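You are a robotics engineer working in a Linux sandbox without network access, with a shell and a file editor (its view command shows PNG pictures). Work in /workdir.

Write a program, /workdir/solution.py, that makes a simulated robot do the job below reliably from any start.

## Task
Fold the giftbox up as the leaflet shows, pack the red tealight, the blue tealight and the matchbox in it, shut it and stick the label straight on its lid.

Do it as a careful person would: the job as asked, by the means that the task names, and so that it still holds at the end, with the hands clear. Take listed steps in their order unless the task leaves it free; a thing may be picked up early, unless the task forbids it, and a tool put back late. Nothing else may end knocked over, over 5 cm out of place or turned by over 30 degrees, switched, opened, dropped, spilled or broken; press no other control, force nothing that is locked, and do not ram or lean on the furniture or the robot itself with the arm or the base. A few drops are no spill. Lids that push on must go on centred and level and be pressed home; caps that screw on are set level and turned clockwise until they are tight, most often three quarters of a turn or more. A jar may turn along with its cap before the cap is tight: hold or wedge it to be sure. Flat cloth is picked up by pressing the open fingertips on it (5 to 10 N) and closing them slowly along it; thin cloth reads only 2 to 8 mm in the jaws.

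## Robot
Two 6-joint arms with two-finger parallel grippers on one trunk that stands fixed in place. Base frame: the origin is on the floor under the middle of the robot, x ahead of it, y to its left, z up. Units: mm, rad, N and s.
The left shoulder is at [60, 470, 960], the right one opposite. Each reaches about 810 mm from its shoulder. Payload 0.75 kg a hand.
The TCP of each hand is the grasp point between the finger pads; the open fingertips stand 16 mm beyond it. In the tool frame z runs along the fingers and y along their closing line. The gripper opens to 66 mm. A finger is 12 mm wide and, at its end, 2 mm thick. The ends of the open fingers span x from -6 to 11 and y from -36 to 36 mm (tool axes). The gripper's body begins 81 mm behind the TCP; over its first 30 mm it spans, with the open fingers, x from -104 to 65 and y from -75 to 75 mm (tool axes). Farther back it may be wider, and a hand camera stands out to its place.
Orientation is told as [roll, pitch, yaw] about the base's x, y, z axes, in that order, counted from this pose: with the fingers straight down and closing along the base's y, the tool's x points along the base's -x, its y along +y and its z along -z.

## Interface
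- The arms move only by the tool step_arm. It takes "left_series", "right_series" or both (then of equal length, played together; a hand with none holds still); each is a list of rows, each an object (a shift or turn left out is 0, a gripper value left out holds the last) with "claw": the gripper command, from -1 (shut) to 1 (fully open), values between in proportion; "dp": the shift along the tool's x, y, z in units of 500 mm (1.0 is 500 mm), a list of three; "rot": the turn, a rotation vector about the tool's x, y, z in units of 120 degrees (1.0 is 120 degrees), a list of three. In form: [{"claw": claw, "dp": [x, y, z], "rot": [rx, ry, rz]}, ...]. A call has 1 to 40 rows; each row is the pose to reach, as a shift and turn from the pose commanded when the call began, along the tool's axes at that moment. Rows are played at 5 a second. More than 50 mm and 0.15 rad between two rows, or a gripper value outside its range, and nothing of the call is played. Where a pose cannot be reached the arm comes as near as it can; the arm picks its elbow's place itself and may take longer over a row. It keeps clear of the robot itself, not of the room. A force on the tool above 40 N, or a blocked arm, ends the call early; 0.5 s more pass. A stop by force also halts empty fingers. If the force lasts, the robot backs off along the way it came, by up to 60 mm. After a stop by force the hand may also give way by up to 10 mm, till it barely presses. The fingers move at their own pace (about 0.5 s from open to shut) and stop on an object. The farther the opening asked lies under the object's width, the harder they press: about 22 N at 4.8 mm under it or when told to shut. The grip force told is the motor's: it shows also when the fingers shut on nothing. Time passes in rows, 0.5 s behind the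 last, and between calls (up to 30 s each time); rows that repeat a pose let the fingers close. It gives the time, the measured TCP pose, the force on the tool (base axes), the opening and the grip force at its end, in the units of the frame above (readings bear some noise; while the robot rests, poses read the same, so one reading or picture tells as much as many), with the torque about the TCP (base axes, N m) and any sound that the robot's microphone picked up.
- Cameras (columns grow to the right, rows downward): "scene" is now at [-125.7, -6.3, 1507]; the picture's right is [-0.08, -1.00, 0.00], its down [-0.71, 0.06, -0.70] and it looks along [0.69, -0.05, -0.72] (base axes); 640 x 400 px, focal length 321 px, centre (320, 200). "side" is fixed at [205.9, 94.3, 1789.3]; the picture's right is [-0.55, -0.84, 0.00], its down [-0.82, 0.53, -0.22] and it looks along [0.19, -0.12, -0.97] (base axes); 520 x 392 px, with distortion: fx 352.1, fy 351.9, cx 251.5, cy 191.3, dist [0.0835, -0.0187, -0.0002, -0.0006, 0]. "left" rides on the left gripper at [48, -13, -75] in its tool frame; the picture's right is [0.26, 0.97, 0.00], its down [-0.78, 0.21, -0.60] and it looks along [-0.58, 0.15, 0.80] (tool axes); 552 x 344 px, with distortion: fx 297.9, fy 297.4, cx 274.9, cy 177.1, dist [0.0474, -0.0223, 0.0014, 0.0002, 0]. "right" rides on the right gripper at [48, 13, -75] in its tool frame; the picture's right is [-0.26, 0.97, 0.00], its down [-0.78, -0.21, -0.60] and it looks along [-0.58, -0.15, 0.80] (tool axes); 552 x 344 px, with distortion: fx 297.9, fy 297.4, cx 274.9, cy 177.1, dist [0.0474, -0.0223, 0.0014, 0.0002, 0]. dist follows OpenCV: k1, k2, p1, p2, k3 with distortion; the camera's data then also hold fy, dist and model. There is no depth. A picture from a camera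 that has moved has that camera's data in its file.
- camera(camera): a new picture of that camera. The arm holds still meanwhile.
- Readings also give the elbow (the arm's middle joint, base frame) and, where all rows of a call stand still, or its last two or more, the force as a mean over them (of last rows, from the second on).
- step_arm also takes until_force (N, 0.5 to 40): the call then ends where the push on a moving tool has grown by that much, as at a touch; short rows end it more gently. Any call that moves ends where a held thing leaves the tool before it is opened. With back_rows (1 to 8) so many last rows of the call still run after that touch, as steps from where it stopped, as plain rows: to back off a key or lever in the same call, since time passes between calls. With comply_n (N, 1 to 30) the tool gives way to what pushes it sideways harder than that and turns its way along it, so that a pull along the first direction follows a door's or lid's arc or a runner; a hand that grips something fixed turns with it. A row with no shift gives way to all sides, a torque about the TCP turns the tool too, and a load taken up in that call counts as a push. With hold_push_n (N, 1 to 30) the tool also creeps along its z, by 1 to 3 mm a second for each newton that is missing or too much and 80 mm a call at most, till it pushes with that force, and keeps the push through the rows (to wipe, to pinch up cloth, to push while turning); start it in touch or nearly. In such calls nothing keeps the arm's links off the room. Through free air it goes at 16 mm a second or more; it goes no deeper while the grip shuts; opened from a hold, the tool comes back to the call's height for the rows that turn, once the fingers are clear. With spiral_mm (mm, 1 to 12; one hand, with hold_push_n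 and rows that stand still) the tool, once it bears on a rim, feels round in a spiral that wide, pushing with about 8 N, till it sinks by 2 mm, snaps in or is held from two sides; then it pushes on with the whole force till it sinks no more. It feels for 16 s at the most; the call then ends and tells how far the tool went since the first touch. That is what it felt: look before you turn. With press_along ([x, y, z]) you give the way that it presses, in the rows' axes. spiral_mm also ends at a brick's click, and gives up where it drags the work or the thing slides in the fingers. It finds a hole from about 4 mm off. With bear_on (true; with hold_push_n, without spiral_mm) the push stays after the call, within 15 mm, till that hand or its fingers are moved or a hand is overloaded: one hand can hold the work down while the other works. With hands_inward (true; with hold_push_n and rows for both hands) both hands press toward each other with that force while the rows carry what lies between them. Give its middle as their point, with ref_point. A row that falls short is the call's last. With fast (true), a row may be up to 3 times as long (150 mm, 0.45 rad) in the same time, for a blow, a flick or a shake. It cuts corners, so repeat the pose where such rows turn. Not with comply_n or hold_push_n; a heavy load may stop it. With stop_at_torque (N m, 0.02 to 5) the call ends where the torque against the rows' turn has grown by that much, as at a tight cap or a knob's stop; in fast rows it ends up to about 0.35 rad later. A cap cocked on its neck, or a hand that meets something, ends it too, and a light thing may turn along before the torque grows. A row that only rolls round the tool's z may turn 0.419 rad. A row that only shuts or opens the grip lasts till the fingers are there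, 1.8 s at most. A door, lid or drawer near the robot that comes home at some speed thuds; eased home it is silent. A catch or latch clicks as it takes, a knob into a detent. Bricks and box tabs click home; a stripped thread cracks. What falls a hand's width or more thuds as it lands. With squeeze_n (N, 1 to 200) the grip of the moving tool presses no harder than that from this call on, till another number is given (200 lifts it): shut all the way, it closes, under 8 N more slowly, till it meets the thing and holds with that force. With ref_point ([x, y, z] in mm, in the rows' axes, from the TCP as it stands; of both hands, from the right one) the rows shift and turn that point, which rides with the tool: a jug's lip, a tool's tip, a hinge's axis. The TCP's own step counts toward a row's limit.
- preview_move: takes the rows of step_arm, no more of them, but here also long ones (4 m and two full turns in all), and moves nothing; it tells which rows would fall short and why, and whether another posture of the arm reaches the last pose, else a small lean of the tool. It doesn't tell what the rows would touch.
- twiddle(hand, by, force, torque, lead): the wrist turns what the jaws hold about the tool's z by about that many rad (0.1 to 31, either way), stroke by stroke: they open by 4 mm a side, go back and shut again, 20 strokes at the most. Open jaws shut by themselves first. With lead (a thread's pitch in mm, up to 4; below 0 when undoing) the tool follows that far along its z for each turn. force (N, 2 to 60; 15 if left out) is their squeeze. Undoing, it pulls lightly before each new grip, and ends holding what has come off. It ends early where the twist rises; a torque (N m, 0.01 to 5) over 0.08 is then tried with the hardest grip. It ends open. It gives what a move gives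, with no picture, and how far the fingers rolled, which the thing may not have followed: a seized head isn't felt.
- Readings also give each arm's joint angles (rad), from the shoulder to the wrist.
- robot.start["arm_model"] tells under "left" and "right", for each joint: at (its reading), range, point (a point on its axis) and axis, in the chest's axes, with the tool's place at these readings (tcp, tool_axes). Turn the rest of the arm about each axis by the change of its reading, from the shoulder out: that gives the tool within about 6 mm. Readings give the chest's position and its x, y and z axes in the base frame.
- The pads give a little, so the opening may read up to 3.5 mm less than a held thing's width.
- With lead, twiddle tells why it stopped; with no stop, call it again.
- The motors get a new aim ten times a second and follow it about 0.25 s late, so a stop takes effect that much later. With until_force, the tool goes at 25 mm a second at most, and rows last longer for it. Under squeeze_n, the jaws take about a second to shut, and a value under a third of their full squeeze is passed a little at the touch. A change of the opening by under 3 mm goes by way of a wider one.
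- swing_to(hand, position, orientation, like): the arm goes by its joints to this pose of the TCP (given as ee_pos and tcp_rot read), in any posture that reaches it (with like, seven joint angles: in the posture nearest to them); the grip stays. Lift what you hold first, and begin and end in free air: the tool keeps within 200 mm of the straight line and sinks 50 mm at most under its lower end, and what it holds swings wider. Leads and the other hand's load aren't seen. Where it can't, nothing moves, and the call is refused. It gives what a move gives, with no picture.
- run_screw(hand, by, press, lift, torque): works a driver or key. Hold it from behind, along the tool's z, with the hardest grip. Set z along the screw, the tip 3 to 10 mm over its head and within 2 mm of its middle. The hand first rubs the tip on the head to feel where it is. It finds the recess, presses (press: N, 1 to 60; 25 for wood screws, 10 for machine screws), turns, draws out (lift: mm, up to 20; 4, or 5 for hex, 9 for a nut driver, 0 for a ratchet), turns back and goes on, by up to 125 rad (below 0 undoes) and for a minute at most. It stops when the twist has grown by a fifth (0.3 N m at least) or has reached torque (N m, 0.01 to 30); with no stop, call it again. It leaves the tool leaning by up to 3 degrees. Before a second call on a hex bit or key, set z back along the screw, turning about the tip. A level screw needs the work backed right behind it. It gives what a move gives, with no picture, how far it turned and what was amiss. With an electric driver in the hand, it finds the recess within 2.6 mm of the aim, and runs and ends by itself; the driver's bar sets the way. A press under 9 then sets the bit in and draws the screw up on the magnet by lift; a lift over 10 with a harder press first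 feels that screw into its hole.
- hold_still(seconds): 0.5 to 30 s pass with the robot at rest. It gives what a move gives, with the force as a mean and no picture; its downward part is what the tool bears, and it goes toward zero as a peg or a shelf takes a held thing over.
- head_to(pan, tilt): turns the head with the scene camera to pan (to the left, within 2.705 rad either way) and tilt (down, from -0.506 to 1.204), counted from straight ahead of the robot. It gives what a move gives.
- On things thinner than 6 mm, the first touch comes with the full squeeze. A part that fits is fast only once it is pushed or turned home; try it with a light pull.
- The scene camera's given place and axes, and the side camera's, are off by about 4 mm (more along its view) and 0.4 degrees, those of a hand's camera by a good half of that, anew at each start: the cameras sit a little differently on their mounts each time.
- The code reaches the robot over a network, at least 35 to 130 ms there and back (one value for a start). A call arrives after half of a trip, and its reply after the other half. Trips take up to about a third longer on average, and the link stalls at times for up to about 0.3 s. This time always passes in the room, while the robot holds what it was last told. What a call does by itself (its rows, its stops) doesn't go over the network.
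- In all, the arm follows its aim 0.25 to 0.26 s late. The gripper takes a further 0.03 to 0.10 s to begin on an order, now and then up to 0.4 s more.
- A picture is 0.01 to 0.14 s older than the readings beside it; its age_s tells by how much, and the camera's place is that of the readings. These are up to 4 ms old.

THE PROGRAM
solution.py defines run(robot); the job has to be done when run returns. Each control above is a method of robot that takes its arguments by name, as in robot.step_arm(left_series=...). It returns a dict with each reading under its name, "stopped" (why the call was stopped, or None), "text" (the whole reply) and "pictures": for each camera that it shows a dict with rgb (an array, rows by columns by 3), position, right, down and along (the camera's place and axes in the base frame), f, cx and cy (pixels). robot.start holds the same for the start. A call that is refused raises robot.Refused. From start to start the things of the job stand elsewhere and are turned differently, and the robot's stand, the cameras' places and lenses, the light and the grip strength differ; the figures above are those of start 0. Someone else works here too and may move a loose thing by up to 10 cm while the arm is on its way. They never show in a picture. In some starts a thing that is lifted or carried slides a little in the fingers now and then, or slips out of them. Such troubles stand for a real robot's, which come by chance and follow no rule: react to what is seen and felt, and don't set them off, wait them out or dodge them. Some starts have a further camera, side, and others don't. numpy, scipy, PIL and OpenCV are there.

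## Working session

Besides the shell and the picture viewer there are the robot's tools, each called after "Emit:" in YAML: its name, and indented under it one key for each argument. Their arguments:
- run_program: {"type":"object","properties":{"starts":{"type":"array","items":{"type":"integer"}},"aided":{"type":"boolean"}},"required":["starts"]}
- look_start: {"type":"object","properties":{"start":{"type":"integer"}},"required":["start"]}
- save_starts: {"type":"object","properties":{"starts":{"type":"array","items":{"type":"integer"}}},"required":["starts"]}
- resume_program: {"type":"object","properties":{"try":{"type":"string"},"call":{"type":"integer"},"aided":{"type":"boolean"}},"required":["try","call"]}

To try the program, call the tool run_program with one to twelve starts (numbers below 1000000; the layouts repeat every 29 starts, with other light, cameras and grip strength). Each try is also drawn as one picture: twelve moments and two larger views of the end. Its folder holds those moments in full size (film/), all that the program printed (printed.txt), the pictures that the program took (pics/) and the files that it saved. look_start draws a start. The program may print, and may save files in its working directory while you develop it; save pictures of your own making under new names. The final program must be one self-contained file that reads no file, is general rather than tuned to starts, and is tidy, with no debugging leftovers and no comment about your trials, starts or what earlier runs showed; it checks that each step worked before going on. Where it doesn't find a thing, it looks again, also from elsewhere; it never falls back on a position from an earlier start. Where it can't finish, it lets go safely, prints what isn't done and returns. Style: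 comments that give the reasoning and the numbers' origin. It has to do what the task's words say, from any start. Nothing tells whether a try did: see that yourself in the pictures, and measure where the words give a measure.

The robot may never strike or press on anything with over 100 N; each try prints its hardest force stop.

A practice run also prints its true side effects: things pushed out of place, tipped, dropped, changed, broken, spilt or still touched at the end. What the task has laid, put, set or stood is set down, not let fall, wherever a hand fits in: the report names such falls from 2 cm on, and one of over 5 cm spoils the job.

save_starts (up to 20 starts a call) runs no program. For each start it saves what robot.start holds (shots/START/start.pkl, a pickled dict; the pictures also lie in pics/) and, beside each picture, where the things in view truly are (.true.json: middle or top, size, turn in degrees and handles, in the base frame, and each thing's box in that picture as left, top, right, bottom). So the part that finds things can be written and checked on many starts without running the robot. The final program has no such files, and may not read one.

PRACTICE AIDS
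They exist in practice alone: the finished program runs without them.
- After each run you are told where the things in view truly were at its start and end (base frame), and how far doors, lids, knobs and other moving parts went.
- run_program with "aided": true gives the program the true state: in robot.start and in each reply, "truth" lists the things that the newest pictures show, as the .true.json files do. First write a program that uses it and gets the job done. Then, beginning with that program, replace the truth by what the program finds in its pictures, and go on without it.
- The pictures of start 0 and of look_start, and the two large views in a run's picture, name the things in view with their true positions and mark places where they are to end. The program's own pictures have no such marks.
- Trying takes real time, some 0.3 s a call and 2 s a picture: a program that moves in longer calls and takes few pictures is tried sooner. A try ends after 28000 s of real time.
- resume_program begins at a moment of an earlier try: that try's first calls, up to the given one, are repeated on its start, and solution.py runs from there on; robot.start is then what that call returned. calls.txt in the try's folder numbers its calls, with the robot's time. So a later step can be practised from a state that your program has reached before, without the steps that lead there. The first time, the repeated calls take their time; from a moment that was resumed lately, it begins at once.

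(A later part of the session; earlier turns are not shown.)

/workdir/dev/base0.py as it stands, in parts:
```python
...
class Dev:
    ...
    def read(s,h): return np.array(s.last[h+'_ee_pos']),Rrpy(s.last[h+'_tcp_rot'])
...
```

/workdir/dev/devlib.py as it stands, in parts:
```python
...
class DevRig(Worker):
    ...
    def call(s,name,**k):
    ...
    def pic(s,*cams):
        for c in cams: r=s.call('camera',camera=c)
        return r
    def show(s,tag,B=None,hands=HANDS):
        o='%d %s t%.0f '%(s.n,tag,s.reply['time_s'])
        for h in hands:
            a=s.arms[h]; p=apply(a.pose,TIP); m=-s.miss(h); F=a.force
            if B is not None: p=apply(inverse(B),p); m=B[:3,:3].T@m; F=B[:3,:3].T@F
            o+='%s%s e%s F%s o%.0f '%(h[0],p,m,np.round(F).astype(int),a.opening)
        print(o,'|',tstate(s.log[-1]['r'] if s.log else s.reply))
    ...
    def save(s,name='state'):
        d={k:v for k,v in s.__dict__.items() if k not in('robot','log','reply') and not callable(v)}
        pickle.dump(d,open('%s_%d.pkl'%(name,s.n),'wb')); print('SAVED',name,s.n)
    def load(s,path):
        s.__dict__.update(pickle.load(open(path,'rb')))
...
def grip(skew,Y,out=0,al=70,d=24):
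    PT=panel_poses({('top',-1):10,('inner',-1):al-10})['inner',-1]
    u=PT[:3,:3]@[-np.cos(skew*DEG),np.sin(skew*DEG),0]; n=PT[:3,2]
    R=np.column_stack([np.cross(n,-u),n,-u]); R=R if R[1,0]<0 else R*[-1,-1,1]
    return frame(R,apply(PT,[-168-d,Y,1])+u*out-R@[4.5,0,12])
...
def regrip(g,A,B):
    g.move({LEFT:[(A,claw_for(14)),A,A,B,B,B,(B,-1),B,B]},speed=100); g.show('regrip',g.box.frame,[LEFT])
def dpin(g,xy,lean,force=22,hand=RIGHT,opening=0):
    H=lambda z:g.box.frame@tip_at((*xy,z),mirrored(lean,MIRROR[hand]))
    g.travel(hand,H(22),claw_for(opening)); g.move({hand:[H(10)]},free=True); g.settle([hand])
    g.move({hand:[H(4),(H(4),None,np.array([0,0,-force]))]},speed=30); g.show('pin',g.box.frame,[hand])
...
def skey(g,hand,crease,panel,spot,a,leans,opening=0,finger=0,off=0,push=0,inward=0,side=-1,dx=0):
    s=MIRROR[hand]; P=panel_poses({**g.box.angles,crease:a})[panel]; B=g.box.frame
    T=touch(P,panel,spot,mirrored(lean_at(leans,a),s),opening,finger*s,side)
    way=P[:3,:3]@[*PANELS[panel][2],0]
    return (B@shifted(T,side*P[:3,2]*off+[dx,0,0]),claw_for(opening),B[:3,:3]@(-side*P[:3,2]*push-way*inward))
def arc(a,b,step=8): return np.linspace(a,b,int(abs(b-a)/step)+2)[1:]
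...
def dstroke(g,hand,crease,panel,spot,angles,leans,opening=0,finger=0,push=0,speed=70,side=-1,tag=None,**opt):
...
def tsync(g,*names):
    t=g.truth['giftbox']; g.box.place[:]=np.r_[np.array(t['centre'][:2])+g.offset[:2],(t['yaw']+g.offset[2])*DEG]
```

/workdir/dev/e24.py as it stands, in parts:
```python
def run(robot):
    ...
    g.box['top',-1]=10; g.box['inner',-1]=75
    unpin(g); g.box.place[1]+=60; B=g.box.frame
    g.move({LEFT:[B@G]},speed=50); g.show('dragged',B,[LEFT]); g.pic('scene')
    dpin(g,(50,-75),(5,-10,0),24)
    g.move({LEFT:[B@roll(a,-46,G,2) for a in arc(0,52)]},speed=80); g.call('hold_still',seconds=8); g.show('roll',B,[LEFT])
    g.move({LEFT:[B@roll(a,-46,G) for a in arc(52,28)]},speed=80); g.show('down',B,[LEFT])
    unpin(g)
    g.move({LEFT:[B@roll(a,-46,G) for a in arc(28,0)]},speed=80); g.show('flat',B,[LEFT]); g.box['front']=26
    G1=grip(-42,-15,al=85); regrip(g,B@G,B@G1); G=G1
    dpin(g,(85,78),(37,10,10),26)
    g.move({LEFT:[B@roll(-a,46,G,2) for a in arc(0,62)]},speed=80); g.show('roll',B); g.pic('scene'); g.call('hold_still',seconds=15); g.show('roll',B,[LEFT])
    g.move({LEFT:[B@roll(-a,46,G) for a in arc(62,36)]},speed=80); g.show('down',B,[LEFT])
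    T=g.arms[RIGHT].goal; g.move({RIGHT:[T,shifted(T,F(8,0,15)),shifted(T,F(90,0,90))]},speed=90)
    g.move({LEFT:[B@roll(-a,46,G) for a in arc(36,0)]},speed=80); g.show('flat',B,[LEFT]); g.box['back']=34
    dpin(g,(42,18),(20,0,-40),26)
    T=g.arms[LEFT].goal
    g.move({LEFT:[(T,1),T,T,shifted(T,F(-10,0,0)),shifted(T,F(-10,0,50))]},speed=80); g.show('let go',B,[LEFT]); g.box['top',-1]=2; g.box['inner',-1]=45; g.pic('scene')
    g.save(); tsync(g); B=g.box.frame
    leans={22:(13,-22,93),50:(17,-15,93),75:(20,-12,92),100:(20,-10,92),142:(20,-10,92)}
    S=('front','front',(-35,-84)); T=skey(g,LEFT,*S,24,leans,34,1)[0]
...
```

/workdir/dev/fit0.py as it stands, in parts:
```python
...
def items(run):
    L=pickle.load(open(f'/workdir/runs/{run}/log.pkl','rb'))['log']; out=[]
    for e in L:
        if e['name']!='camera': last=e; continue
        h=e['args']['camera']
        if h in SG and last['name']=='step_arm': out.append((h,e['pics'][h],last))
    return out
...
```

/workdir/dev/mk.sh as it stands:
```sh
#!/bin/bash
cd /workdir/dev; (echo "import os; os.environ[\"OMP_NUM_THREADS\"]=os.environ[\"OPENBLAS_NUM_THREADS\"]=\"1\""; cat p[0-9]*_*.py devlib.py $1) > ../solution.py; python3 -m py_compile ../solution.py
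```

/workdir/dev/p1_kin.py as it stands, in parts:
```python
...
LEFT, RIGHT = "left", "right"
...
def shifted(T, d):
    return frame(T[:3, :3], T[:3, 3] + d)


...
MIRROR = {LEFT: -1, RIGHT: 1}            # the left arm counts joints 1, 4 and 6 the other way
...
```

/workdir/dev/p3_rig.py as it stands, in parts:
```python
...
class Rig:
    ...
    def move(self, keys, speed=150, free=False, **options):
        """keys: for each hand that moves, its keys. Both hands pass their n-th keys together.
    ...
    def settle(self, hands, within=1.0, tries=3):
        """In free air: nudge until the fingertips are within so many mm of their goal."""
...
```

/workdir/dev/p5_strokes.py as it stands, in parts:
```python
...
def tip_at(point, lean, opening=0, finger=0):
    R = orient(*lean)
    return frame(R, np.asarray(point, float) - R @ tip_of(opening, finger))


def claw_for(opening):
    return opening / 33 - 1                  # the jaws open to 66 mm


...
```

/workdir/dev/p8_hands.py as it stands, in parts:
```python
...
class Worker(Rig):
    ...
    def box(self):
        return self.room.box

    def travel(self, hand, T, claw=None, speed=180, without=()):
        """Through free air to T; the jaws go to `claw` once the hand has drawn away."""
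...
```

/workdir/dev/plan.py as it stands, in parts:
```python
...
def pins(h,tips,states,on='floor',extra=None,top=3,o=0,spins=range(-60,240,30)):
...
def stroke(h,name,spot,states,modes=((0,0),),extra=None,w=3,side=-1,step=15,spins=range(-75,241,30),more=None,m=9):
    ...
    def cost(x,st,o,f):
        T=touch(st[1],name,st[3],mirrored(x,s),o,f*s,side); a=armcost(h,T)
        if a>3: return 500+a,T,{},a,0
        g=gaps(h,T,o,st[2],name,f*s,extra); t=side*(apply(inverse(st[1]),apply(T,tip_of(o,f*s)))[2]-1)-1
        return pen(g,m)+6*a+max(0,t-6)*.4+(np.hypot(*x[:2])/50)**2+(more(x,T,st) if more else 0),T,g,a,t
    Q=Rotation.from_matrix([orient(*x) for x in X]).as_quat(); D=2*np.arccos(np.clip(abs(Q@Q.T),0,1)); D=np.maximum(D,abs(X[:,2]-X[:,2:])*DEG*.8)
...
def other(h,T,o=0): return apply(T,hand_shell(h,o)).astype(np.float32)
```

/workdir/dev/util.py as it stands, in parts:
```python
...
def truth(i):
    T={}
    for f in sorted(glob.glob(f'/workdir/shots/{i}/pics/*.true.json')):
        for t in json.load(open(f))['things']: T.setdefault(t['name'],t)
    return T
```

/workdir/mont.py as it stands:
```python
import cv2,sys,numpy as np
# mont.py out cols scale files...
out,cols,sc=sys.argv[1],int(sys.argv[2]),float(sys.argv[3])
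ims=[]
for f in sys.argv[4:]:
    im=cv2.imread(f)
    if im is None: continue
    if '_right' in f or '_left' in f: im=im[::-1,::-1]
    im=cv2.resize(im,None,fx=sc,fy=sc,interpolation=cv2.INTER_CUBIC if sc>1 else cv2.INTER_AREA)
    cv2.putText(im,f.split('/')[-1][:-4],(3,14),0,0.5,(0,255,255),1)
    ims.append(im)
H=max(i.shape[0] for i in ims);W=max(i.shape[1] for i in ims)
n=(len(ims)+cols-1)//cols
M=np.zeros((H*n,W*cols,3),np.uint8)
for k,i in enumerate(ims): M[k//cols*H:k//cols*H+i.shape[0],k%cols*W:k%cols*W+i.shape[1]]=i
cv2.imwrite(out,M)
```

```bash
cd /workdir; head -20 runs/033_start13/printed.txt; ls runs/033_start13/pics | tail -8;  python3 mont.py pics/b.png 2 1 $(ls runs/033_start13/pics/*scene.png | tail -6 | head -4)
```

```text
58 regrip t98 l[-170.9   15.5   21.7] e[-1.2  0.9 -0. ] F[-3 -5  1] o1  | Lin 69, Lout 5.7, Lwall top 10, box [387 -18 749] -90 t0
60 dragged t100 l[-168.5   15.1   21.5] e[ 1.2  0.4 -0.2] F[ 3  5 -1] o1  | Lin 70, Lout 5.3, Lwall top 9.0, box [389  40 749] -89 t0
67 pin t108 r[ 50.9 -75.    4.6] e[0.9 0.  0.6] F[ 5 -2 21] o0  | Lin 70, Lout 5.9, Lwall top 8.9, box [389  41 749] -89 t0
69 roll t120 l[-169.2  -26.9   63. ] e[ 0.5 -0.3  0.2] F[ 3  2 -3] o1  | Lin 68, Lout 8.6, Lwall top 8.5, box [372  41 785] -89 t52, f 52
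70 down t122 l[-169.9   -1.3   47.3] e[-0.3  0.9 -0.5] F[-1 -3  1] o1  | Lin 71, Lout 5.8, Lwall top 8.3, Rout 0.5, box [384  41 770] -89 t27, f 28
72 flat t126 l[-169.3   15.7   21.4] e[ 0.4  1.  -0.3] F[-2 -5  1] o1  | Lin 72, Lout 5.1, Lwall top 8.3, Rout 0.5, box [389  41 749] -90 t0, f 27
73 regrip t130 l[-159.8   -6.7   30.2] e[10.   5.1  6.9] F[2 1 7] o1  | Lin 82, Lwall top -0.5, Rout 0.6, box [363  27 749] -88 t0, f 27
79 pin t138 r[85.7 77.5  3.4] e[ 0.7 -0.5 -0.6] F[ 8 -9 22] o0  | Lin 83, Rbear 0.8, Rwing 0.5, box [360  29 749] -89 t0
80 roll t142 l[-161.9   41.2   65.2] e[7.9 0.9 1.8] F[ 1 -4  0] o1 r[84.3 77.5  3.5] e[-0.7 -0.5 -0.5] F[ 3 -6 21] o0  | Lin 80, Lout -2.4, Lwall top 6.2, Rbear 0.8, Rwing 0.7, b 22, box [395  31 820] -89 t62, lid 40
82 roll t158 l[-163.6   42.6   65.2] e[6.2 2.3 1.7] F[ 1 -3  1] o1  | Lin 81, Lout -2.3, Lwall top 6.3, Rbear 0.8, Rwing 0.7, b 22, box [396  33 820] -89 t62, lid 40
83 down t160 l[-163.8   17.1   55.6] e[6.  4.7 2.6] F[ 7  7 -3] o1  | Lin 80, Lout -3.1, Lwall top 6.3, Rbear 0.8, Rwing 0.7, b 12, box [372  32 794] -89 t36, lid 23
85 flat t165 l[-167.    -8.2   30. ] e[2.8 3.6 6.7] F[-4 -7 19] o1  | Lin 88, Lwall top -2.2, Lwing 0.5, Rbear 0.8, Rwing 0.7, box [362  37 749] -88 t0
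90 pin t171 r[43.1 16.7  5.1] e[ 1.1 -1.3  1.1] F[ 1  0 22] o0  | Lin 86, Lwall top -1.4, Rbear 0.7, Rout 0.4, b 6.4, box [360  36 749] -89 t0, lid 19
91 let go t174 l[-181.7   -7.9   73.2] e[-1.9  3.9 -0.1] F[ 0  1 -3] o66  | Lin 50, Lwall top 0.6, Rbear 0.7, Rout 0.4, b 6.5, box [360  36 754] -89 t6, lid 19
SAVED state 92
99 front 145 t187 l[-30.1 -22.3  21.7] e[  4.9 -23.5  -6.7] F[ -5 -14   5] o35  | Lout 0.4, Rbear 0.7, Rout 0.4, Rwing 0.7, b 16, box [364  37 762] -90 t16, f 58, lid 19
      close {'deck': (-6, 32)}
100 held t212 l[-30.6 -15.2  22.1] e[  4.4 -16.5  -6.3] F[ -3 -10   4] o35  | Lout 0.4, Rbear 0.8, Rout 0.4, Rwing 0.7, b 16, box [370  36 762] -92 t16, f 58, lid 18
101 front 72 t215 l[-36.4 -41.6  37.7] e[-1.4  0.9 -2.6] F[ 4  3 -2] o34  | Lout 0.4, Rbear 0.8, Rout 0.5, Rwing 0.7, b 13, box [369  36 759] -92 t13, f 36, lid 18
102 up t216 l[-36.7 -42.8  77.2] e[-1.6 -0.3 -3.2] F[-1  0 -3] o34  | Rbear 0.8, Rout 0.5, Rwing 0.7, b 8.4, box [369  36 756] -92 t8, f 32, lid 18
128_scene.json
128_scene.png
129_left.json
129_left.png
147_scene.json
147_scene.png
151_scene.json
151_scene.png
```

View /workdir/pics/b.png

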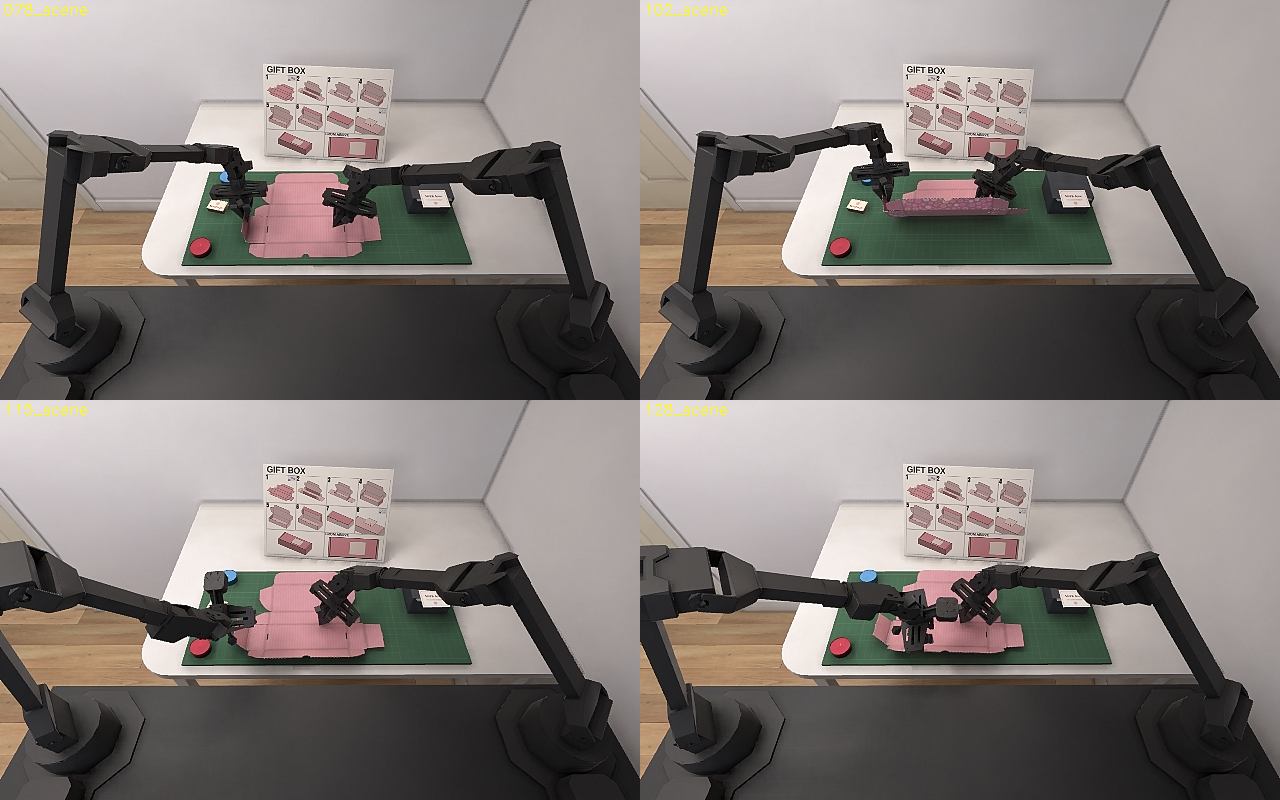

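```bash
cd /workdir/dev; python3 - <<'EOF'
s=open('e24.py').read()
s=s.replace("""    G1=grip(-42,-15,al=85); regrip(g,B@G,B@G1); G=G1
    dpin(g,(85,78),(37,10,10),26)
""","""    dpin(g,(85,78),(37,10,10),26)
    G1=grip(-42,-15,al=85); regrip(g,B@G,B@G1); G=G1
""")
open('e24.py','w').write(s)
s=open('devlib.py').read()
s=s.replace("""    g.move({LEFT:[(A,claw_for(14)),A,A,B,B,B,(B,-1),B,B]},speed=100); g.show""","""    g.move({LEFT:[(A,claw_for(12)),A,A,B]},speed=100); g.settle([LEFT],1.5,2); g.move({LEFT:[(B,-1),B,B]}); g.show""")
open('devlib.py','w').write(s)
EOF
./mk.sh e24.py
```

```text
(no output)
```

Emit:
resume_program:
  try: "027_start13"
  call: 57
  aided: true

```text
start 13: the program ran to its end; ended at 277 s after 72 calls; force stops 0; side effects: giftbox right inner is still touched; picture: runs/034_start13/film.png
truly, at the start (base frame, mm): giftbox middle [386.0, -19.0, 749.0], turned -90.0 degrees; red tealight middle [321.0, 325.0, 759.0], turned -3.0 degrees; giftbox inside top [390.0, -19.0, 750.0], turned -90.0 degrees; blue tealight middle [585.0, 296.0, 759.0], turned 100.0 degrees; matchbox middle [468.0, 309.0, 756.0], turned -104.0 degrees; label middle [441.0, -324.0, 823.0], turned -90.0 degrees; giftbox front wall middle [317.0, -19.0, 749.0], turned to 0.0 degrees (shut 90.0, open 0.0); giftbox right front ear middle [319.0, -152.0, 749.0], turned to -0.0 degrees (shut 90.0, open 0.0); giftbox right outer wall middle [387.0, -159.0, 749.0], turned to 0.0 degrees (shut 90.0, open 0.0); giftbox left inner wall middle [386.0, 171.0, 749.0], turned to -0.0 degrees (shut 90.0, open 0.0); giftbox right wall top middle [387.0, -185.0, 749.0], turned to -0.0 degrees (shut 90.0, open 0.0); giftbox left wall top middle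 [386.0, 146.0, 749.0], turned to -0.0 degrees (shut 90.0, open 0.0); giftbox right inner wall middle [387.0, -210.0, 749.0], turned to -0.0 degrees (shut 90.0, open 0.0); giftbox left outer wall middle [386.0, 120.0, 749.0], turned to 0.0 degrees (shut 90.0, open 0.0); giftbox back wall middle [456.0, -19.0, 749.0], turned to -0.0 degrees (shut 90.0, open 0.0); giftbox right back ear middle [454.0, -152.0, 749.0], turned to 0.0 degrees (shut 90.0, open 0.0)
truly, at the end (base frame, mm): giftbox middle [389.0, 40.0, 749.0], turned -89.0 degrees; red tealight middle [321.0, 325.0, 759.0], turned -3.0 degrees; giftbox inside top [393.0, 40.0, 750.0], turned -89.0 degrees; blue tealight middle [586.0, 296.0, 759.0], turned 100.0 degrees; matchbox middle [468.0, 309.0, 756.0], turned -104.0 degrees; label middle [441.0, -324.0, 823.0], turned -90.0 degrees; giftbox right inner wall middle [392.0, -150.0, 749.0], turned to 0.8 degrees (shut 90.0, open 0.0); giftbox right wall top middle [392.0, -125.0, 749.0], turned to -0.7 degrees (shut 90.0, open 0.0); giftbox right outer wall middle [391.0, -99.0, 749.0], turned to -0.0 degrees (shut 90.0, open 0.0); giftbox right back ear middle [440.0, -92.0, 770.0], turned to -1.2 degrees (shut 90.0, open 0.0); giftbox right front ear middle [343.0, -93.0, 771.0], turned to -0.8 degrees (shut 90.0, open 0.0); giftbox left lid wing middle [444.0, 166.0, 842.0], turned to 0.0 degrees (shut 90.0, open 0.0); giftbox tuck flap middle [453.0, 41.0, 905.0], turned to 0.1 degrees (shut 90.0, open 0.0); giftbox right lid wing middle [448.0, -83.0, 842.0], turned to 0.5 degrees (shut 90.0, open 0.0); giftbox lid middle [446.0, 41.0, 840.0], turned to 1.4 degrees (shut 90.0, open 0.0); green project board middle [452.0, -19.0, 744.0], turned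 -90.0 degrees
truly, parts that move: giftbox front wall turns from 90 (shut) to 0 (open) degrees: 0 at the start, 0 to 141.8 on the way, 84.5 at the end; giftbox right front ear turns from 90 (shut) to 0 (open) degrees: -0 at the start, -8.8 to 0.3 on the way, -0.8 at the end; giftbox right outer wall turns from 90 (shut) to 0 (open) degrees: 0 at the start, 0 to 2.4 on the way, -0 at the end; giftbox left inner wall turns from 90 (shut) to 0 (open) degrees: -0 at the start, -0 to 79.5 on the way, 39.9 at the end; giftbox right wall top turns from 90 (shut) to 0 (open) degrees: -0 at the start, -0.7 to -0 on the way, -0.7 at the end; giftbox left wall top turns from 90 (shut) to 0 (open) degrees: -0 at the start, -0 to 10.1 on the way, 1.3 at the end; giftbox right inner wall turns from 90 (shut) to 0 (open) degrees: -0 at the start, -0 to 0.8 on the way, 0.8 at the end; giftbox left outer wall turns from 90 (shut) to 0 (open) degrees: 0 at the start, -0.1 to 10.4 on the way, 0.2 at the end
8, Rout 0.5, Rwing 0.6, box [391  42 749] -89 t0
94 pin t173 r[41.8 18.2  4.7] e[-0.2  0.2  0.7] F[-1  0 21] o0  | Lin 74, Lout 2.6, Lwall top 8.3, Rbear 0.8, Rout 0.4, b 30, box [390  42 749] -89 t0, f 27
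95 let go t175 l[-180.3  -10.4   73.6] e[-0.5  1.4  0.4] F[ 0  0 -3] o66  | Lin 40, Lout 1.0, Lwall top 1.3, Rbear 0.8, Rout 0.4, b 30, box [390  42 749] -89 t0, f 27
SAVED state 96
102 front 145 t187 l[-35.3  -3.   28.6] e[-0.4 -4.3  0.2] F[-5 -7  4] o34  | Lfear -3.8, Rbear 0.8, Rfear -3.8, b 30, box [390  42 749] -89 t0, f 140
103 held t213 l[-34.9  -1.   27.5] e[ 0.  -2.2 -0.9] F[-3 -6  4] o34  | Lfear -8.8, Rbear 0.7, Rfear -8.8, b 30, box [391  42 749] -89 t0, f 142
104 front 72 t216 l[-35.7 -40.4  40.3] e[-0.7  2.1 -0.1] F[ 4  4 -3] o34  | Lfear -0.9, Rbear 0.7, Rfear -0.9, b 30, box [391  42 749] -89 t0, f 85
105 up t217 l[-37.2 -40.6  79.3] e[-2.1  1.9 -1.1] F[ 0  0 -3] o34  | Lfear -0.9, Rbear 0.7, Rfear -0.9, Rwing 0.6, b 30, box [391  41 749] -89 t0, f 85
SAVED state 107
113 back 52 t228 l[-96.7 153.  101. ] e[-4.7  0.7 -6. ] F[ 1  7 -3] o0  | Rbear 0.7, Rfear -0.9, b 47, box [391  41 749] -89 t0, f 85, lid 3.3
114 back 42 t230 l[-95.2 178.8  80. ] e[-3.2  4.6 -1.3] F[-3 -6  2] o0  | Rbear 0.7, Rfear -0.9, b 37, box [392  41 749] -89 t0, f 85, lid 2.4
121 pin t240 r[191.2  -1.2   3.7] e[ 1.2 -1.2 -0.3] F[ 0 -2 24] o0  | Rbear 0.7, Rfear -0.9, Rwing 0.5, box [391  40 749] -90 t0, lid 1.9
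SAVED state 121
122 back 60 t242 l[-95.2 135.3 120.9] e[-3.2  3.9 -2.8] F[ 0  6 -2] o0  | Rbear 0.7, Rfear -0.9, Rin 0.6, Rout 2.3, Rwall top -0.6, Rwing 0.5, box [390  40 754] -90 t2, lid 4.5
123 back 90 t244 l[-96.6  57.5 148.4] e[-4.6  4.8 -1.6] F[1 6 0] o0  | Rbear -0.5, Rfear -0.8, Rin 0.6, Rout 2.4, Rwall top -0.4, Rwing 0.5, box [390  40 754] -89 t3, lid 7.6
124 back 120 t246 l[-88.8 -23.8 132.4] e[3.2 0.8 0.2] F[ 4  5 -1] o0  | Lfear -0.9, Rbear -0.7, Rfear -0.8, Rin 0.7, Rwall top -0.7, Rwing 0.5, box [389  40 749] -89 t0, lid 7.3
125 back 145 t248 l[-89.9 -72.6  89.2] e[2.1 1.6 0. ] F[1 1 2] o0  | Lfear -0.9, Rbear -0.9, Rfear -0.8, Rin 0.7, Rwall top -0.7, Rwing 0.5, box [389  40 749] -89 t0, lid 8.3
127 held t273 l[-90.6 -75.1  85.7] e[ 1.4 -1.  -3.5] F[0 0 2] o0  | Lfear -0.8, Rbear -3.2, Rfear -0.8, Rin 0.7, Rwall top -0.7, Rwing 0.5, box [389  40 749] -89 t0, lid 8.4
128 back 72 t276 l[-89.  102.5 139.7] e[3.  0.6 0.2] F[-1 -4  1] o0  | Rbear -1.2, Rfear -0.8, Rin 0.8, Rwall top -0.7, Rwing 0.5, box [389  40 749] -89 t0, lid 1.4
SAVED state 129
```

```bash
cd /workdir/dev
cat > t.py <<'EOF'
from plan import *
import sys
base={'front':84,'back':82,('inner',1):42}
pins(LEFT,[(-60,-5),(-85,-5)],[{'front':84,'back':82,('back ear',-1):85,('front ear',-1):85},{'front':84,'back':90}],top=4)
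ex=other(LEFT,tip_at((-70,-5,4),(-15,-12,-180)))
if sys.argv[1]=='b':
  print('back ear'); stroke(RIGHT,('back ear',1),(143,69),[{**base,('back ear',1):a} for a in(0,35,70,105,148)],extra=ex,m=11)
else:
  print('front ear'); stroke(RIGHT,('front ear',1),(143,-69),[{**base,('back ear',1):82,('front ear',1):a} for a in(0,35,70,105,148)],extra=ex,m=11)
EOF
(OMP_NUM_THREADS=1 python3 t.py b > o1.txt &  OMP_NUM_THREADS=1 python3 t.py f > o2.txt; wait); cat o1.txt; tail -7 o2.txt
```

```text
(-60, -5) [('9.8', (0, -20, 90), 'front:6 lid:9'), ('13.2', (0, -20, 180), 'front:3'), ('15.1', (0, -10, 180), 'lid:3 tuck:9'), ('15.3', (0, -10, 150), 'front:7 lid:5 tuck:9')]
(-85, -5) [('15.1', (0, -20, 90), 'front:6 lid:8 front earL:10 wingL:8'), ('15.7', (-10, -20, 90), 'front:4 lid:7 wingL:12'), ('16.5', (-10, -10, 150), 'front:7 lid:4 tuck:13 wingL:12'), ('16.9', (0, -10, 150), 'front:7 lid:6 tuck:9 wingL:8')]
back ear
mode 0 0 J 6.8
   0 (32, 18, 4) c0.6 arm0.0 t6 
   35 (36, 4, -1) c0.5 arm0.0 t6 
   70 (18, -8, -4) c0.2 arm0.0 t6 
   105 (7, -19, -13) c0.2 arm0.0 t4 
   148 (8, -34, -10) c0.5 arm0.0 t3 
front ear
mode 0 0 J 3.7
   0 (0, -23, 129) c0.2 arm0.0 t6 
   35 (5, -13, 141) c0.1 arm0.0 t6 
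   70 (13, -3, 153) c0.1 arm0.0 t6 
   105 (16, 5, 159) c0.1 arm0.0 t6 
   148 (13, 6, 160) c0.1 arm0.0 t6 
```

```bash
cd /workdir/dev; sed -i 's/max(0,t-6)\*.4/max(0,t-TT)*TW/' plan.py; echo 'TT,TW=0,1.' >> plan.py
cat > t.py <<'EOF'
from plan import *
import sys
base={'front':84,'back':82,('inner',1):42}
ex=other(LEFT,tip_at((-70,5,4),(0,-20,-90)))
if sys.argv[1]=='b':
  print('back ear'); stroke(RIGHT,('back ear',1),(146,62),[{**base,('back ear',1):a} for a in(0,35,70,105,150)],extra=ex,m=11)
else:
  print('front ear'); stroke(RIGHT,('front ear',1),(146,-62),[{**base,('back ear',1):82,('front ear',1):a} for a in(0,35,70,105,150)],extra=ex,m=11)
  pins(LEFT,[(-60,5),(-60,12),(-85,8)],[{'front':84,'back':82,('back ear',-1):85,('front ear',-1):85},{'front':88,'back':87}],top=4)
EOF
(OMP_NUM_THREADS=1 python3 t.py b > o1.txt &  OMP_NUM_THREADS=1 python3 t.py f > o2.txt; wait); cat o1.txt o2.txt
```

```text
back ear
mode 0 0 J 27.4
   0 (40, 23, 85) c4.4 arm0.0 t4 
   35 (41, 12, 60) c2.5 arm0.0 t2 
   70 (46, -7, 30) c2.6 arm0.0 t2 
   105 (49, -17, 36) c3.8 arm0.0 t3 
   150 (48, -18, 52) c6.0 arm0.0 t3 
front ear
mode 0 0 J 31.2
   0 (0, -33, -28) c4.8 arm0.0 t4 
   35 (2, -30, -39) c4.1 arm0.0 t4 
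   70 (24, -8, -20) c2.1 arm0.0 t2 
   105 (40, 3, -5) c3.4 arm0.0 t3 
   150 (41, 0, -15) c8.1 arm0.0 t4 
(-60, 5) [('4.6', (0, -20, 180), 'front:8 lid:13'), ('9.3', (0, -20, 90), 'front:12 lid:5'), ('11.4', (10, -20, 180), 'front:5 lid:11 wingL:11'), ('17.9', (0, -20, 150), 'front:1')]
(-60, 12) [('3.9', (0, -20, 180), 'front:13 lid:8'), ('8.5', (0, -30, 90), 'front:5'), ('10.3', (0, -20, 150), 'front:5 lid:9'), ('13.5', (10, -20, 150), 'front:4 lid:10 wingL:11')]
(-85, 8) [('7.9', (-10, -20, 180), 'front:7 lid:10 wingL:11'), ('9.0', (0, -20, 180), 'front:10 lid:10 front earL:8 wingL:10'), ('14.1', (0, -20, 150), 'front:3 lid:11'), ('14.5', (-10, -20, 150), 'front:3 lid:10')]
```

```bash
cd /workdir/dev; cat >> devlib.py <<'EOF'
TN={'f':'front','b':'back','lid':'lid','tuck':'tuck'}
for _s,_c in((-1,'L'),(1,'R')):
    TN.update({_c+'out':('outer',_s),_c+'wall top':('top',_s),_c+'in':('inner',_s),_c+'fear':('front ear',_s),_c+'bear':('back ear',_s),_c+'wing':('wing',_s)})
def async_(g):
    for k,n in TN.items():
        if k in g.truth and g.truth[k]['n']>=g.n-1: g.box[n]=g.truth[k]['now']
    for s in 'LR':
        for k,n,y in((s+'bear','back',46),(s+'fear','front',-46)):
            if k in g.truth and g.truth[k]['n']>=g.n-1 and g.truth[n[0]]['n']<g.n-1 and 'pivot' in g.truth[k]:
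                ax=np.array(g.truth[k]['axis']); g.box[n]=np.degrees(np.arctan2(abs(ax[2]),np.sign(y)*ax[0]*np.sign(ax[2])))
EOF
cat > e25.py <<'EOF'
def run(robot):
    g=DevRig(robot); g.load('/workdir/runs/034_start13/state_129.pkl'); tsync(g); B=g.box.frame
    F=lambda x,y,z:B[:3,:3]@np.array([x,y,z],float)
    g.box['back']=82.5; g.box['front']=84.5; g.box['inner',-1]=40
    g.move({LEFT:[shifted(g.arms[LEFT].goal,F(-70,5,0))]})
    def ear(hand,name,y,leans,top,hold):
        s=MIRROR[hand]; n=(name,s); S=(n,n,(s*147,y))
        g.travel(hand,shifted(skey(g,hand,*S,0,leans,off=8)[0],F(s*30,0,15)),-1); g.move({hand:[skey(g,hand,*S,0,leans,off=8)]},free=True); g.settle([hand])
        a=0
        for b in(25,50,75,100,125,top):
            dstroke(g,hand,*S,arc(a,b),leans,speed=80); a=b; async_(g); print('     wall',g.box[name.split()[0]]); g.box['back']=82.5; g.box['front']=84.5
        g.call('hold_still',seconds=hold); g.show('held',B,[hand])
        dstroke(g,hand,*S,arc(a,65),leans,speed=100); async_(g); print('     wall',g.box[name.split()[0]])
        g.move({hand:[shifted(g.arms[hand].goal,F(s*15,0,50))]})
    ear(LEFT,'back ear',69,{0:(32,20,4),35:(36,6,-1),70:(20,-8,-4),105:(10,-19,-13),148:(10,-32,-10)},150,10)
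    ear(LEFT,'front ear',-69,{0:(0,-23,129),35:(5,-15,141),70:(15,-4,153),105:(18,5,159),148:(15,8,160)},150,10)
    g.pic('scene','left'); g.save()
EOF
./mk.sh e25.py
```

```text
(no output)
```

Emit:
resume_program:
  try: "034_start13"
  call: 129
  aided: true

```text
start 13: the program ran to its end; ended at 338 s after 29 calls; force stops 0; side effects: giftbox right inner is still touched; picture: runs/035_start13/film.png
truly, at the start (base frame, mm): giftbox middle [386.0, -19.0, 749.0], turned -90.0 degrees; red tealight middle [321.0, 325.0, 759.0], turned -3.0 degrees; giftbox inside top [390.0, -19.0, 750.0], turned -90.0 degrees; blue tealight middle [585.0, 296.0, 759.0], turned 100.0 degrees; matchbox middle [468.0, 309.0, 756.0], turned -104.0 degrees; label middle [441.0, -324.0, 823.0], turned -90.0 degrees; giftbox front wall middle [317.0, -19.0, 749.0], turned to 0.0 degrees (shut 90.0, open 0.0); giftbox right front ear middle [319.0, -152.0, 749.0], turned to -0.0 degrees (shut 90.0, open 0.0); giftbox right outer wall middle [387.0, -159.0, 749.0], turned to 0.0 degrees (shut 90.0, open 0.0); giftbox left inner wall middle [386.0, 171.0, 749.0], turned to -0.0 degrees (shut 90.0, open 0.0); giftbox right wall top middle [387.0, -185.0, 749.0], turned to -0.0 degrees (shut 90.0, open 0.0); giftbox left wall top middle [386.0, 146.0, 749.0], turned to -0.0 degrees (shut 90.0, open 0.0); giftbox right inner wall middle [387.0, -210.0, 749.0], turned to -0.0 degrees (shut 90.0, open 0.0); giftbox left outer wall middle [386.0, 120.0, 749.0], turned to 0.0 degrees (shut 90.0, open 0.0); giftbox back wall middle [456.0, -19.0, 749.0], turned to -0.0 degrees (shut 90.0, open 0.0); giftbox right back ear middle [454.0, -152.0, 749.0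], turned to 0.0 degrees (shut 90.0, open 0.0)
truly, at the end (base frame, mm): giftbox middle [395.0, 39.0, 749.0], turned -91.0 degrees; red tealight middle [322.0, 325.0, 759.0], turned -3.0 degrees; giftbox inside top [399.0, 39.0, 750.0], turned -91.0 degrees; blue tealight middle [586.0, 296.0, 759.0], turned 100.0 degrees; matchbox middle [469.0, 309.0, 756.0], turned -104.0 degrees; label middle [442.0, -324.0, 823.0], turned -90.0 degrees; giftbox right inner wall middle [392.0, -151.0, 749.0], turned to 0.8 degrees (shut 90.0, open 0.0); giftbox right wall top middle [393.0, -126.0, 749.0], turned to -0.8 degrees (shut 90.0, open 0.0); giftbox right outer wall middle [393.0, -100.0, 749.0], turned to -0.0 degrees (shut 90.0, open 0.0); giftbox right back ear middle [446.0, -94.0, 770.0], turned to -1.1 degrees (shut 90.0, open 0.0); giftbox left front ear middle [364.0, 152.0, 775.0], turned to 93.7 degrees (shut 90.0, open 0.0); giftbox right front ear middle [342.0, -93.0, 770.0], turned to -0.8 degrees (shut 90.0, open 0.0); giftbox left inner wall middle [397.0, 224.0, 764.0], turned to 40.1 degrees (shut 90.0, open 0.0); giftbox left outer wall middle [397.0, 179.0, 749.0], turned to -0.0 degrees (shut 90.0, open 0.0); giftbox left wall top middle [397.0, 205.0, 749.0], turned to 1.0 degrees (shut 90.0, open 0.0); giftbox left back ear middle [430.0, 153.0, 776.0], turned to 88.4 degrees (shut 90.0, open 0.0)
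truly, parts that move: giftbox front wall turns from 90 (shut) to 0 (open) degrees: 0 at the start, 0 to 142.7 on the way, 76.6 at the end; giftbox right front ear turns from 90 (shut) to 0 (open) degrees: -0 at the start, -10.7 to 0.2 on the way, -0.8 at the end; giftbox right outer wall turns from 90 (shut) to 0 (open) degrees: 0 at the start, 0 to 2.4 on the way, -0 at the end; giftbox left inner wall turns from 90 (shut) to 0 (open) degrees: -0 at the start, -0 to 79.5 on the way, 40.1 at the end; giftbox right wall top turns from 90 (shut) to 0 (open) degrees: -0 at the start, -0.8 to -0 on the way, -0.8 at the end; giftbox left wall top turns from 90 (shut) to 0 (open) degrees: -0 at the start, -0 to 10.1 on the way, 1 at the end; giftbox right inner wall turns from 90 (shut) to 0 (open) degrees: -0 at the start, -0 to 0.8 on the way, 0.8 at the end; giftbox left outer wall turns from 90 (shut) to 0 (open) degrees: 0 at the start, -0.1 to 10.7 on the way, -0 at the end
0.3] F[-4 -2  1] o0  | Lbear 148, Lfear -0.9, Lwall top 1.0, Lwing 2.5, Rbear -1.2, Rfear -0.9, Rin 0.8, Rwall top -0.7, box [388  40 749] -89 t0
     wall 72.47443162627712
142 held t303 l[-87.5  31.   26.4] e[-0.7  2.6 -0.1] F[-3 -2  2] o0  | Lbear 149, Lfear -0.9, Lwall top 1.0, Lwing 2.6, Rbear -1.2, Rfear -0.8, Rin 0.8, Rwall top -0.7, box [389  40 749] -89 t0
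143 ('back ear', -1) 65 t306 l[-135.7   21.6   27.5] e[-2.4  0.1  0.1] F[-2 -4  2] o0  | Lbear 88, Lfear -0.9, Lin 40, Lwall top 1.0, Lwing 2.6, Rbear -1.2, Rin 0.8, Rwall top -0.7, box [389  40 749] -89 t0
     wall 72.47443162627712
148 ('front ear', -1) 25 t317 l[-142.7  -39.5   26.2] e[3.8 0.1 1.6] F[-1 -2  0] o0  | Lbear 88, Lfear 21, Lin 40, Lwall top 1.0, Rbear -1.2, Rfear -0.8, Rin 0.8, Rout 0.5, Rwall top -0.7, box [389  40 750] -89 t0
     wall 90.57293869768348
149 ('front ear', -1) 50 t318 l[-138.1  -27.6   25.2] e[ 1.1 -1.5 -0.8] F[-3 -4  2] o0  | Lbear 88, Lfear 42, Lin 40, Lwall top 1.0, Rbear -1.2, Rfear -0.8, Rin 0.8, Rwall top -0.7, box [389  40 749] -89 t0
     wall 92.86240522611176
150 ('front ear', -1) 75 t320 l[-131.   -21.6   25.2] e[-3.  -4.1 -1.7] F[-7 -8  6] o0  | Lbear 88, Lfear 59, Lin 40, Lwall top 1.0, Rbear -1.2, Rfear -0.8, Rin 0.8, Rwall top -0.7, box [390  40 749] -89 t0
     wall 92.86240522611176
151 ('front ear', -1) 100 t321 l[-128.9  -15.7   25.1] e[-14.9  -1.4  -2.1] F[-18 -12  10] o0  | Lbear 88, Lfear 63, Lin 40, Lwall top 1.0, Rbear -1.2, Rfear -0.8, Rin 0.8, Rwall top -0.7, box [393  40 749] -90 t0
     wall 92.86240522611176
152 ('front ear', -1) 125 t322 l[-99.9 -15.2  27.9] e[0.1 1.7 0.9] F[-3 -4  2] o0  | Lbear 88, Lfear 136, Lin 40, Lwall top 1.0, Rbear -1.2, Rfear -0.8, Rin 0.8, Rwall top -0.8, box [395  39 749] -91 t0
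      close {('wing', -1): (3, 119)}
     wall 84.28940686250037
153 ('front ear', -1) 150 t324 l[-88.1 -23.4  26.7] e[-0.4  2.7  0.7] F[-3 -3  1] o0  | Lbear 88, Lfear 157, Lwall top 1.0, Rbear -1.2, Rfear -0.8, Rin 0.8, Rwall top -0.8, box [395  39 749] -91 t0, f 77
     wall 76.6
154 held t334 l[-86.5 -23.9  26.8] e[1.2 2.2 0.8] F[-2 -2  1] o0  | Lbear 88, Lfear 157, Lwall top 1.0, Rbear -1.1, Rfear -0.8, Rin 0.8, Rwall top -0.8, box [395  39 749] -91 t0, f 77
155 ('front ear', -1) 65 t337 l[-131.2  -19.4   28.4] e[1.7 1.  1.8] F[ 2  3 -3] o0  | Lbear 88, Lfear 94, Lin 40, Lwall top 1.0, Rbear -1.1, Rfear -0.8, Rin 0.8, Rwall top -0.8, box [395  39 749] -91 t0
      close {('wing', -1): (3, 119)}
     wall 76.6
SAVED state 158
```

```bash
cd /workdir; head -14 runs/035_start13/printed.txt | cut -c1-150; python3 mont.py pics/b.png 2 1.2 $(ls runs/035_start13/pics/*.png | tail -2)
```

```text
136 ('back ear', -1) 25 t286 l[-147.9   44.8   27.1] e[-1.4  4.1  2.2] F[ 1  5 -3] o0  | Lbear 16, Lin 40, Lwall top 1.0, Rbear -1.2, Rfear -0.9, Rin 
     wall 81.9509382983255
137 ('back ear', -1) 50 t287 l[-141.5   29.6   28.4] e[-1.6  2.   1.8] F[ 2  4 -2] o0  | Lbear 43, Lin 40, Lwall top 1.0, Rbear -1.2, Rfear -0.9, Rin 
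      close {('wing', -1): (2, 50)}
     wall 82.51911382047633
138 ('back ear', -1) 75 t288 l[-144.    32.1   29.6] e[-16.2  13.7   1.8] F[-6  5  0] o0  | Lbear 42, Lin 40, Lwall top 1.0, Lwing 1.4, Rbear -1.2, Rf
      close {('wing', -1): (4, 56)}
     wall 84.85723544211577
139 ('back ear', -1) 100 t290 l[-114.5   16.9   27.8] e[-2.6  1.3 -0.4] F[-4 -4  2] o0  | Lbear 97, Lfear -0.9, Lin 40, Lwall top 1.0, Lwing 2.5, Rbea
     wall 77.9052429229879
140 ('back ear', -1) 125 t291 l[-100.4   21.7   28. ] e[-2.9  2.2  0.3] F[0 0 2] o0  | Lbear 121, Lfear -0.9, Lwall top 1.0, Lwing 2.5, Rbear -1.2, Rf
     wall 75.54757174890703
141 ('back ear', -1) 150 t292 l[-89.   30.4  26.2] e[-2.3  1.9 -0.3] F[-4 -2  1] o0  | Lbear 148, Lfear -0.9, Lwall top 1.0, Lwing 2.5, Rbear -1.2, Rf
     wall 72.47443162627712
```

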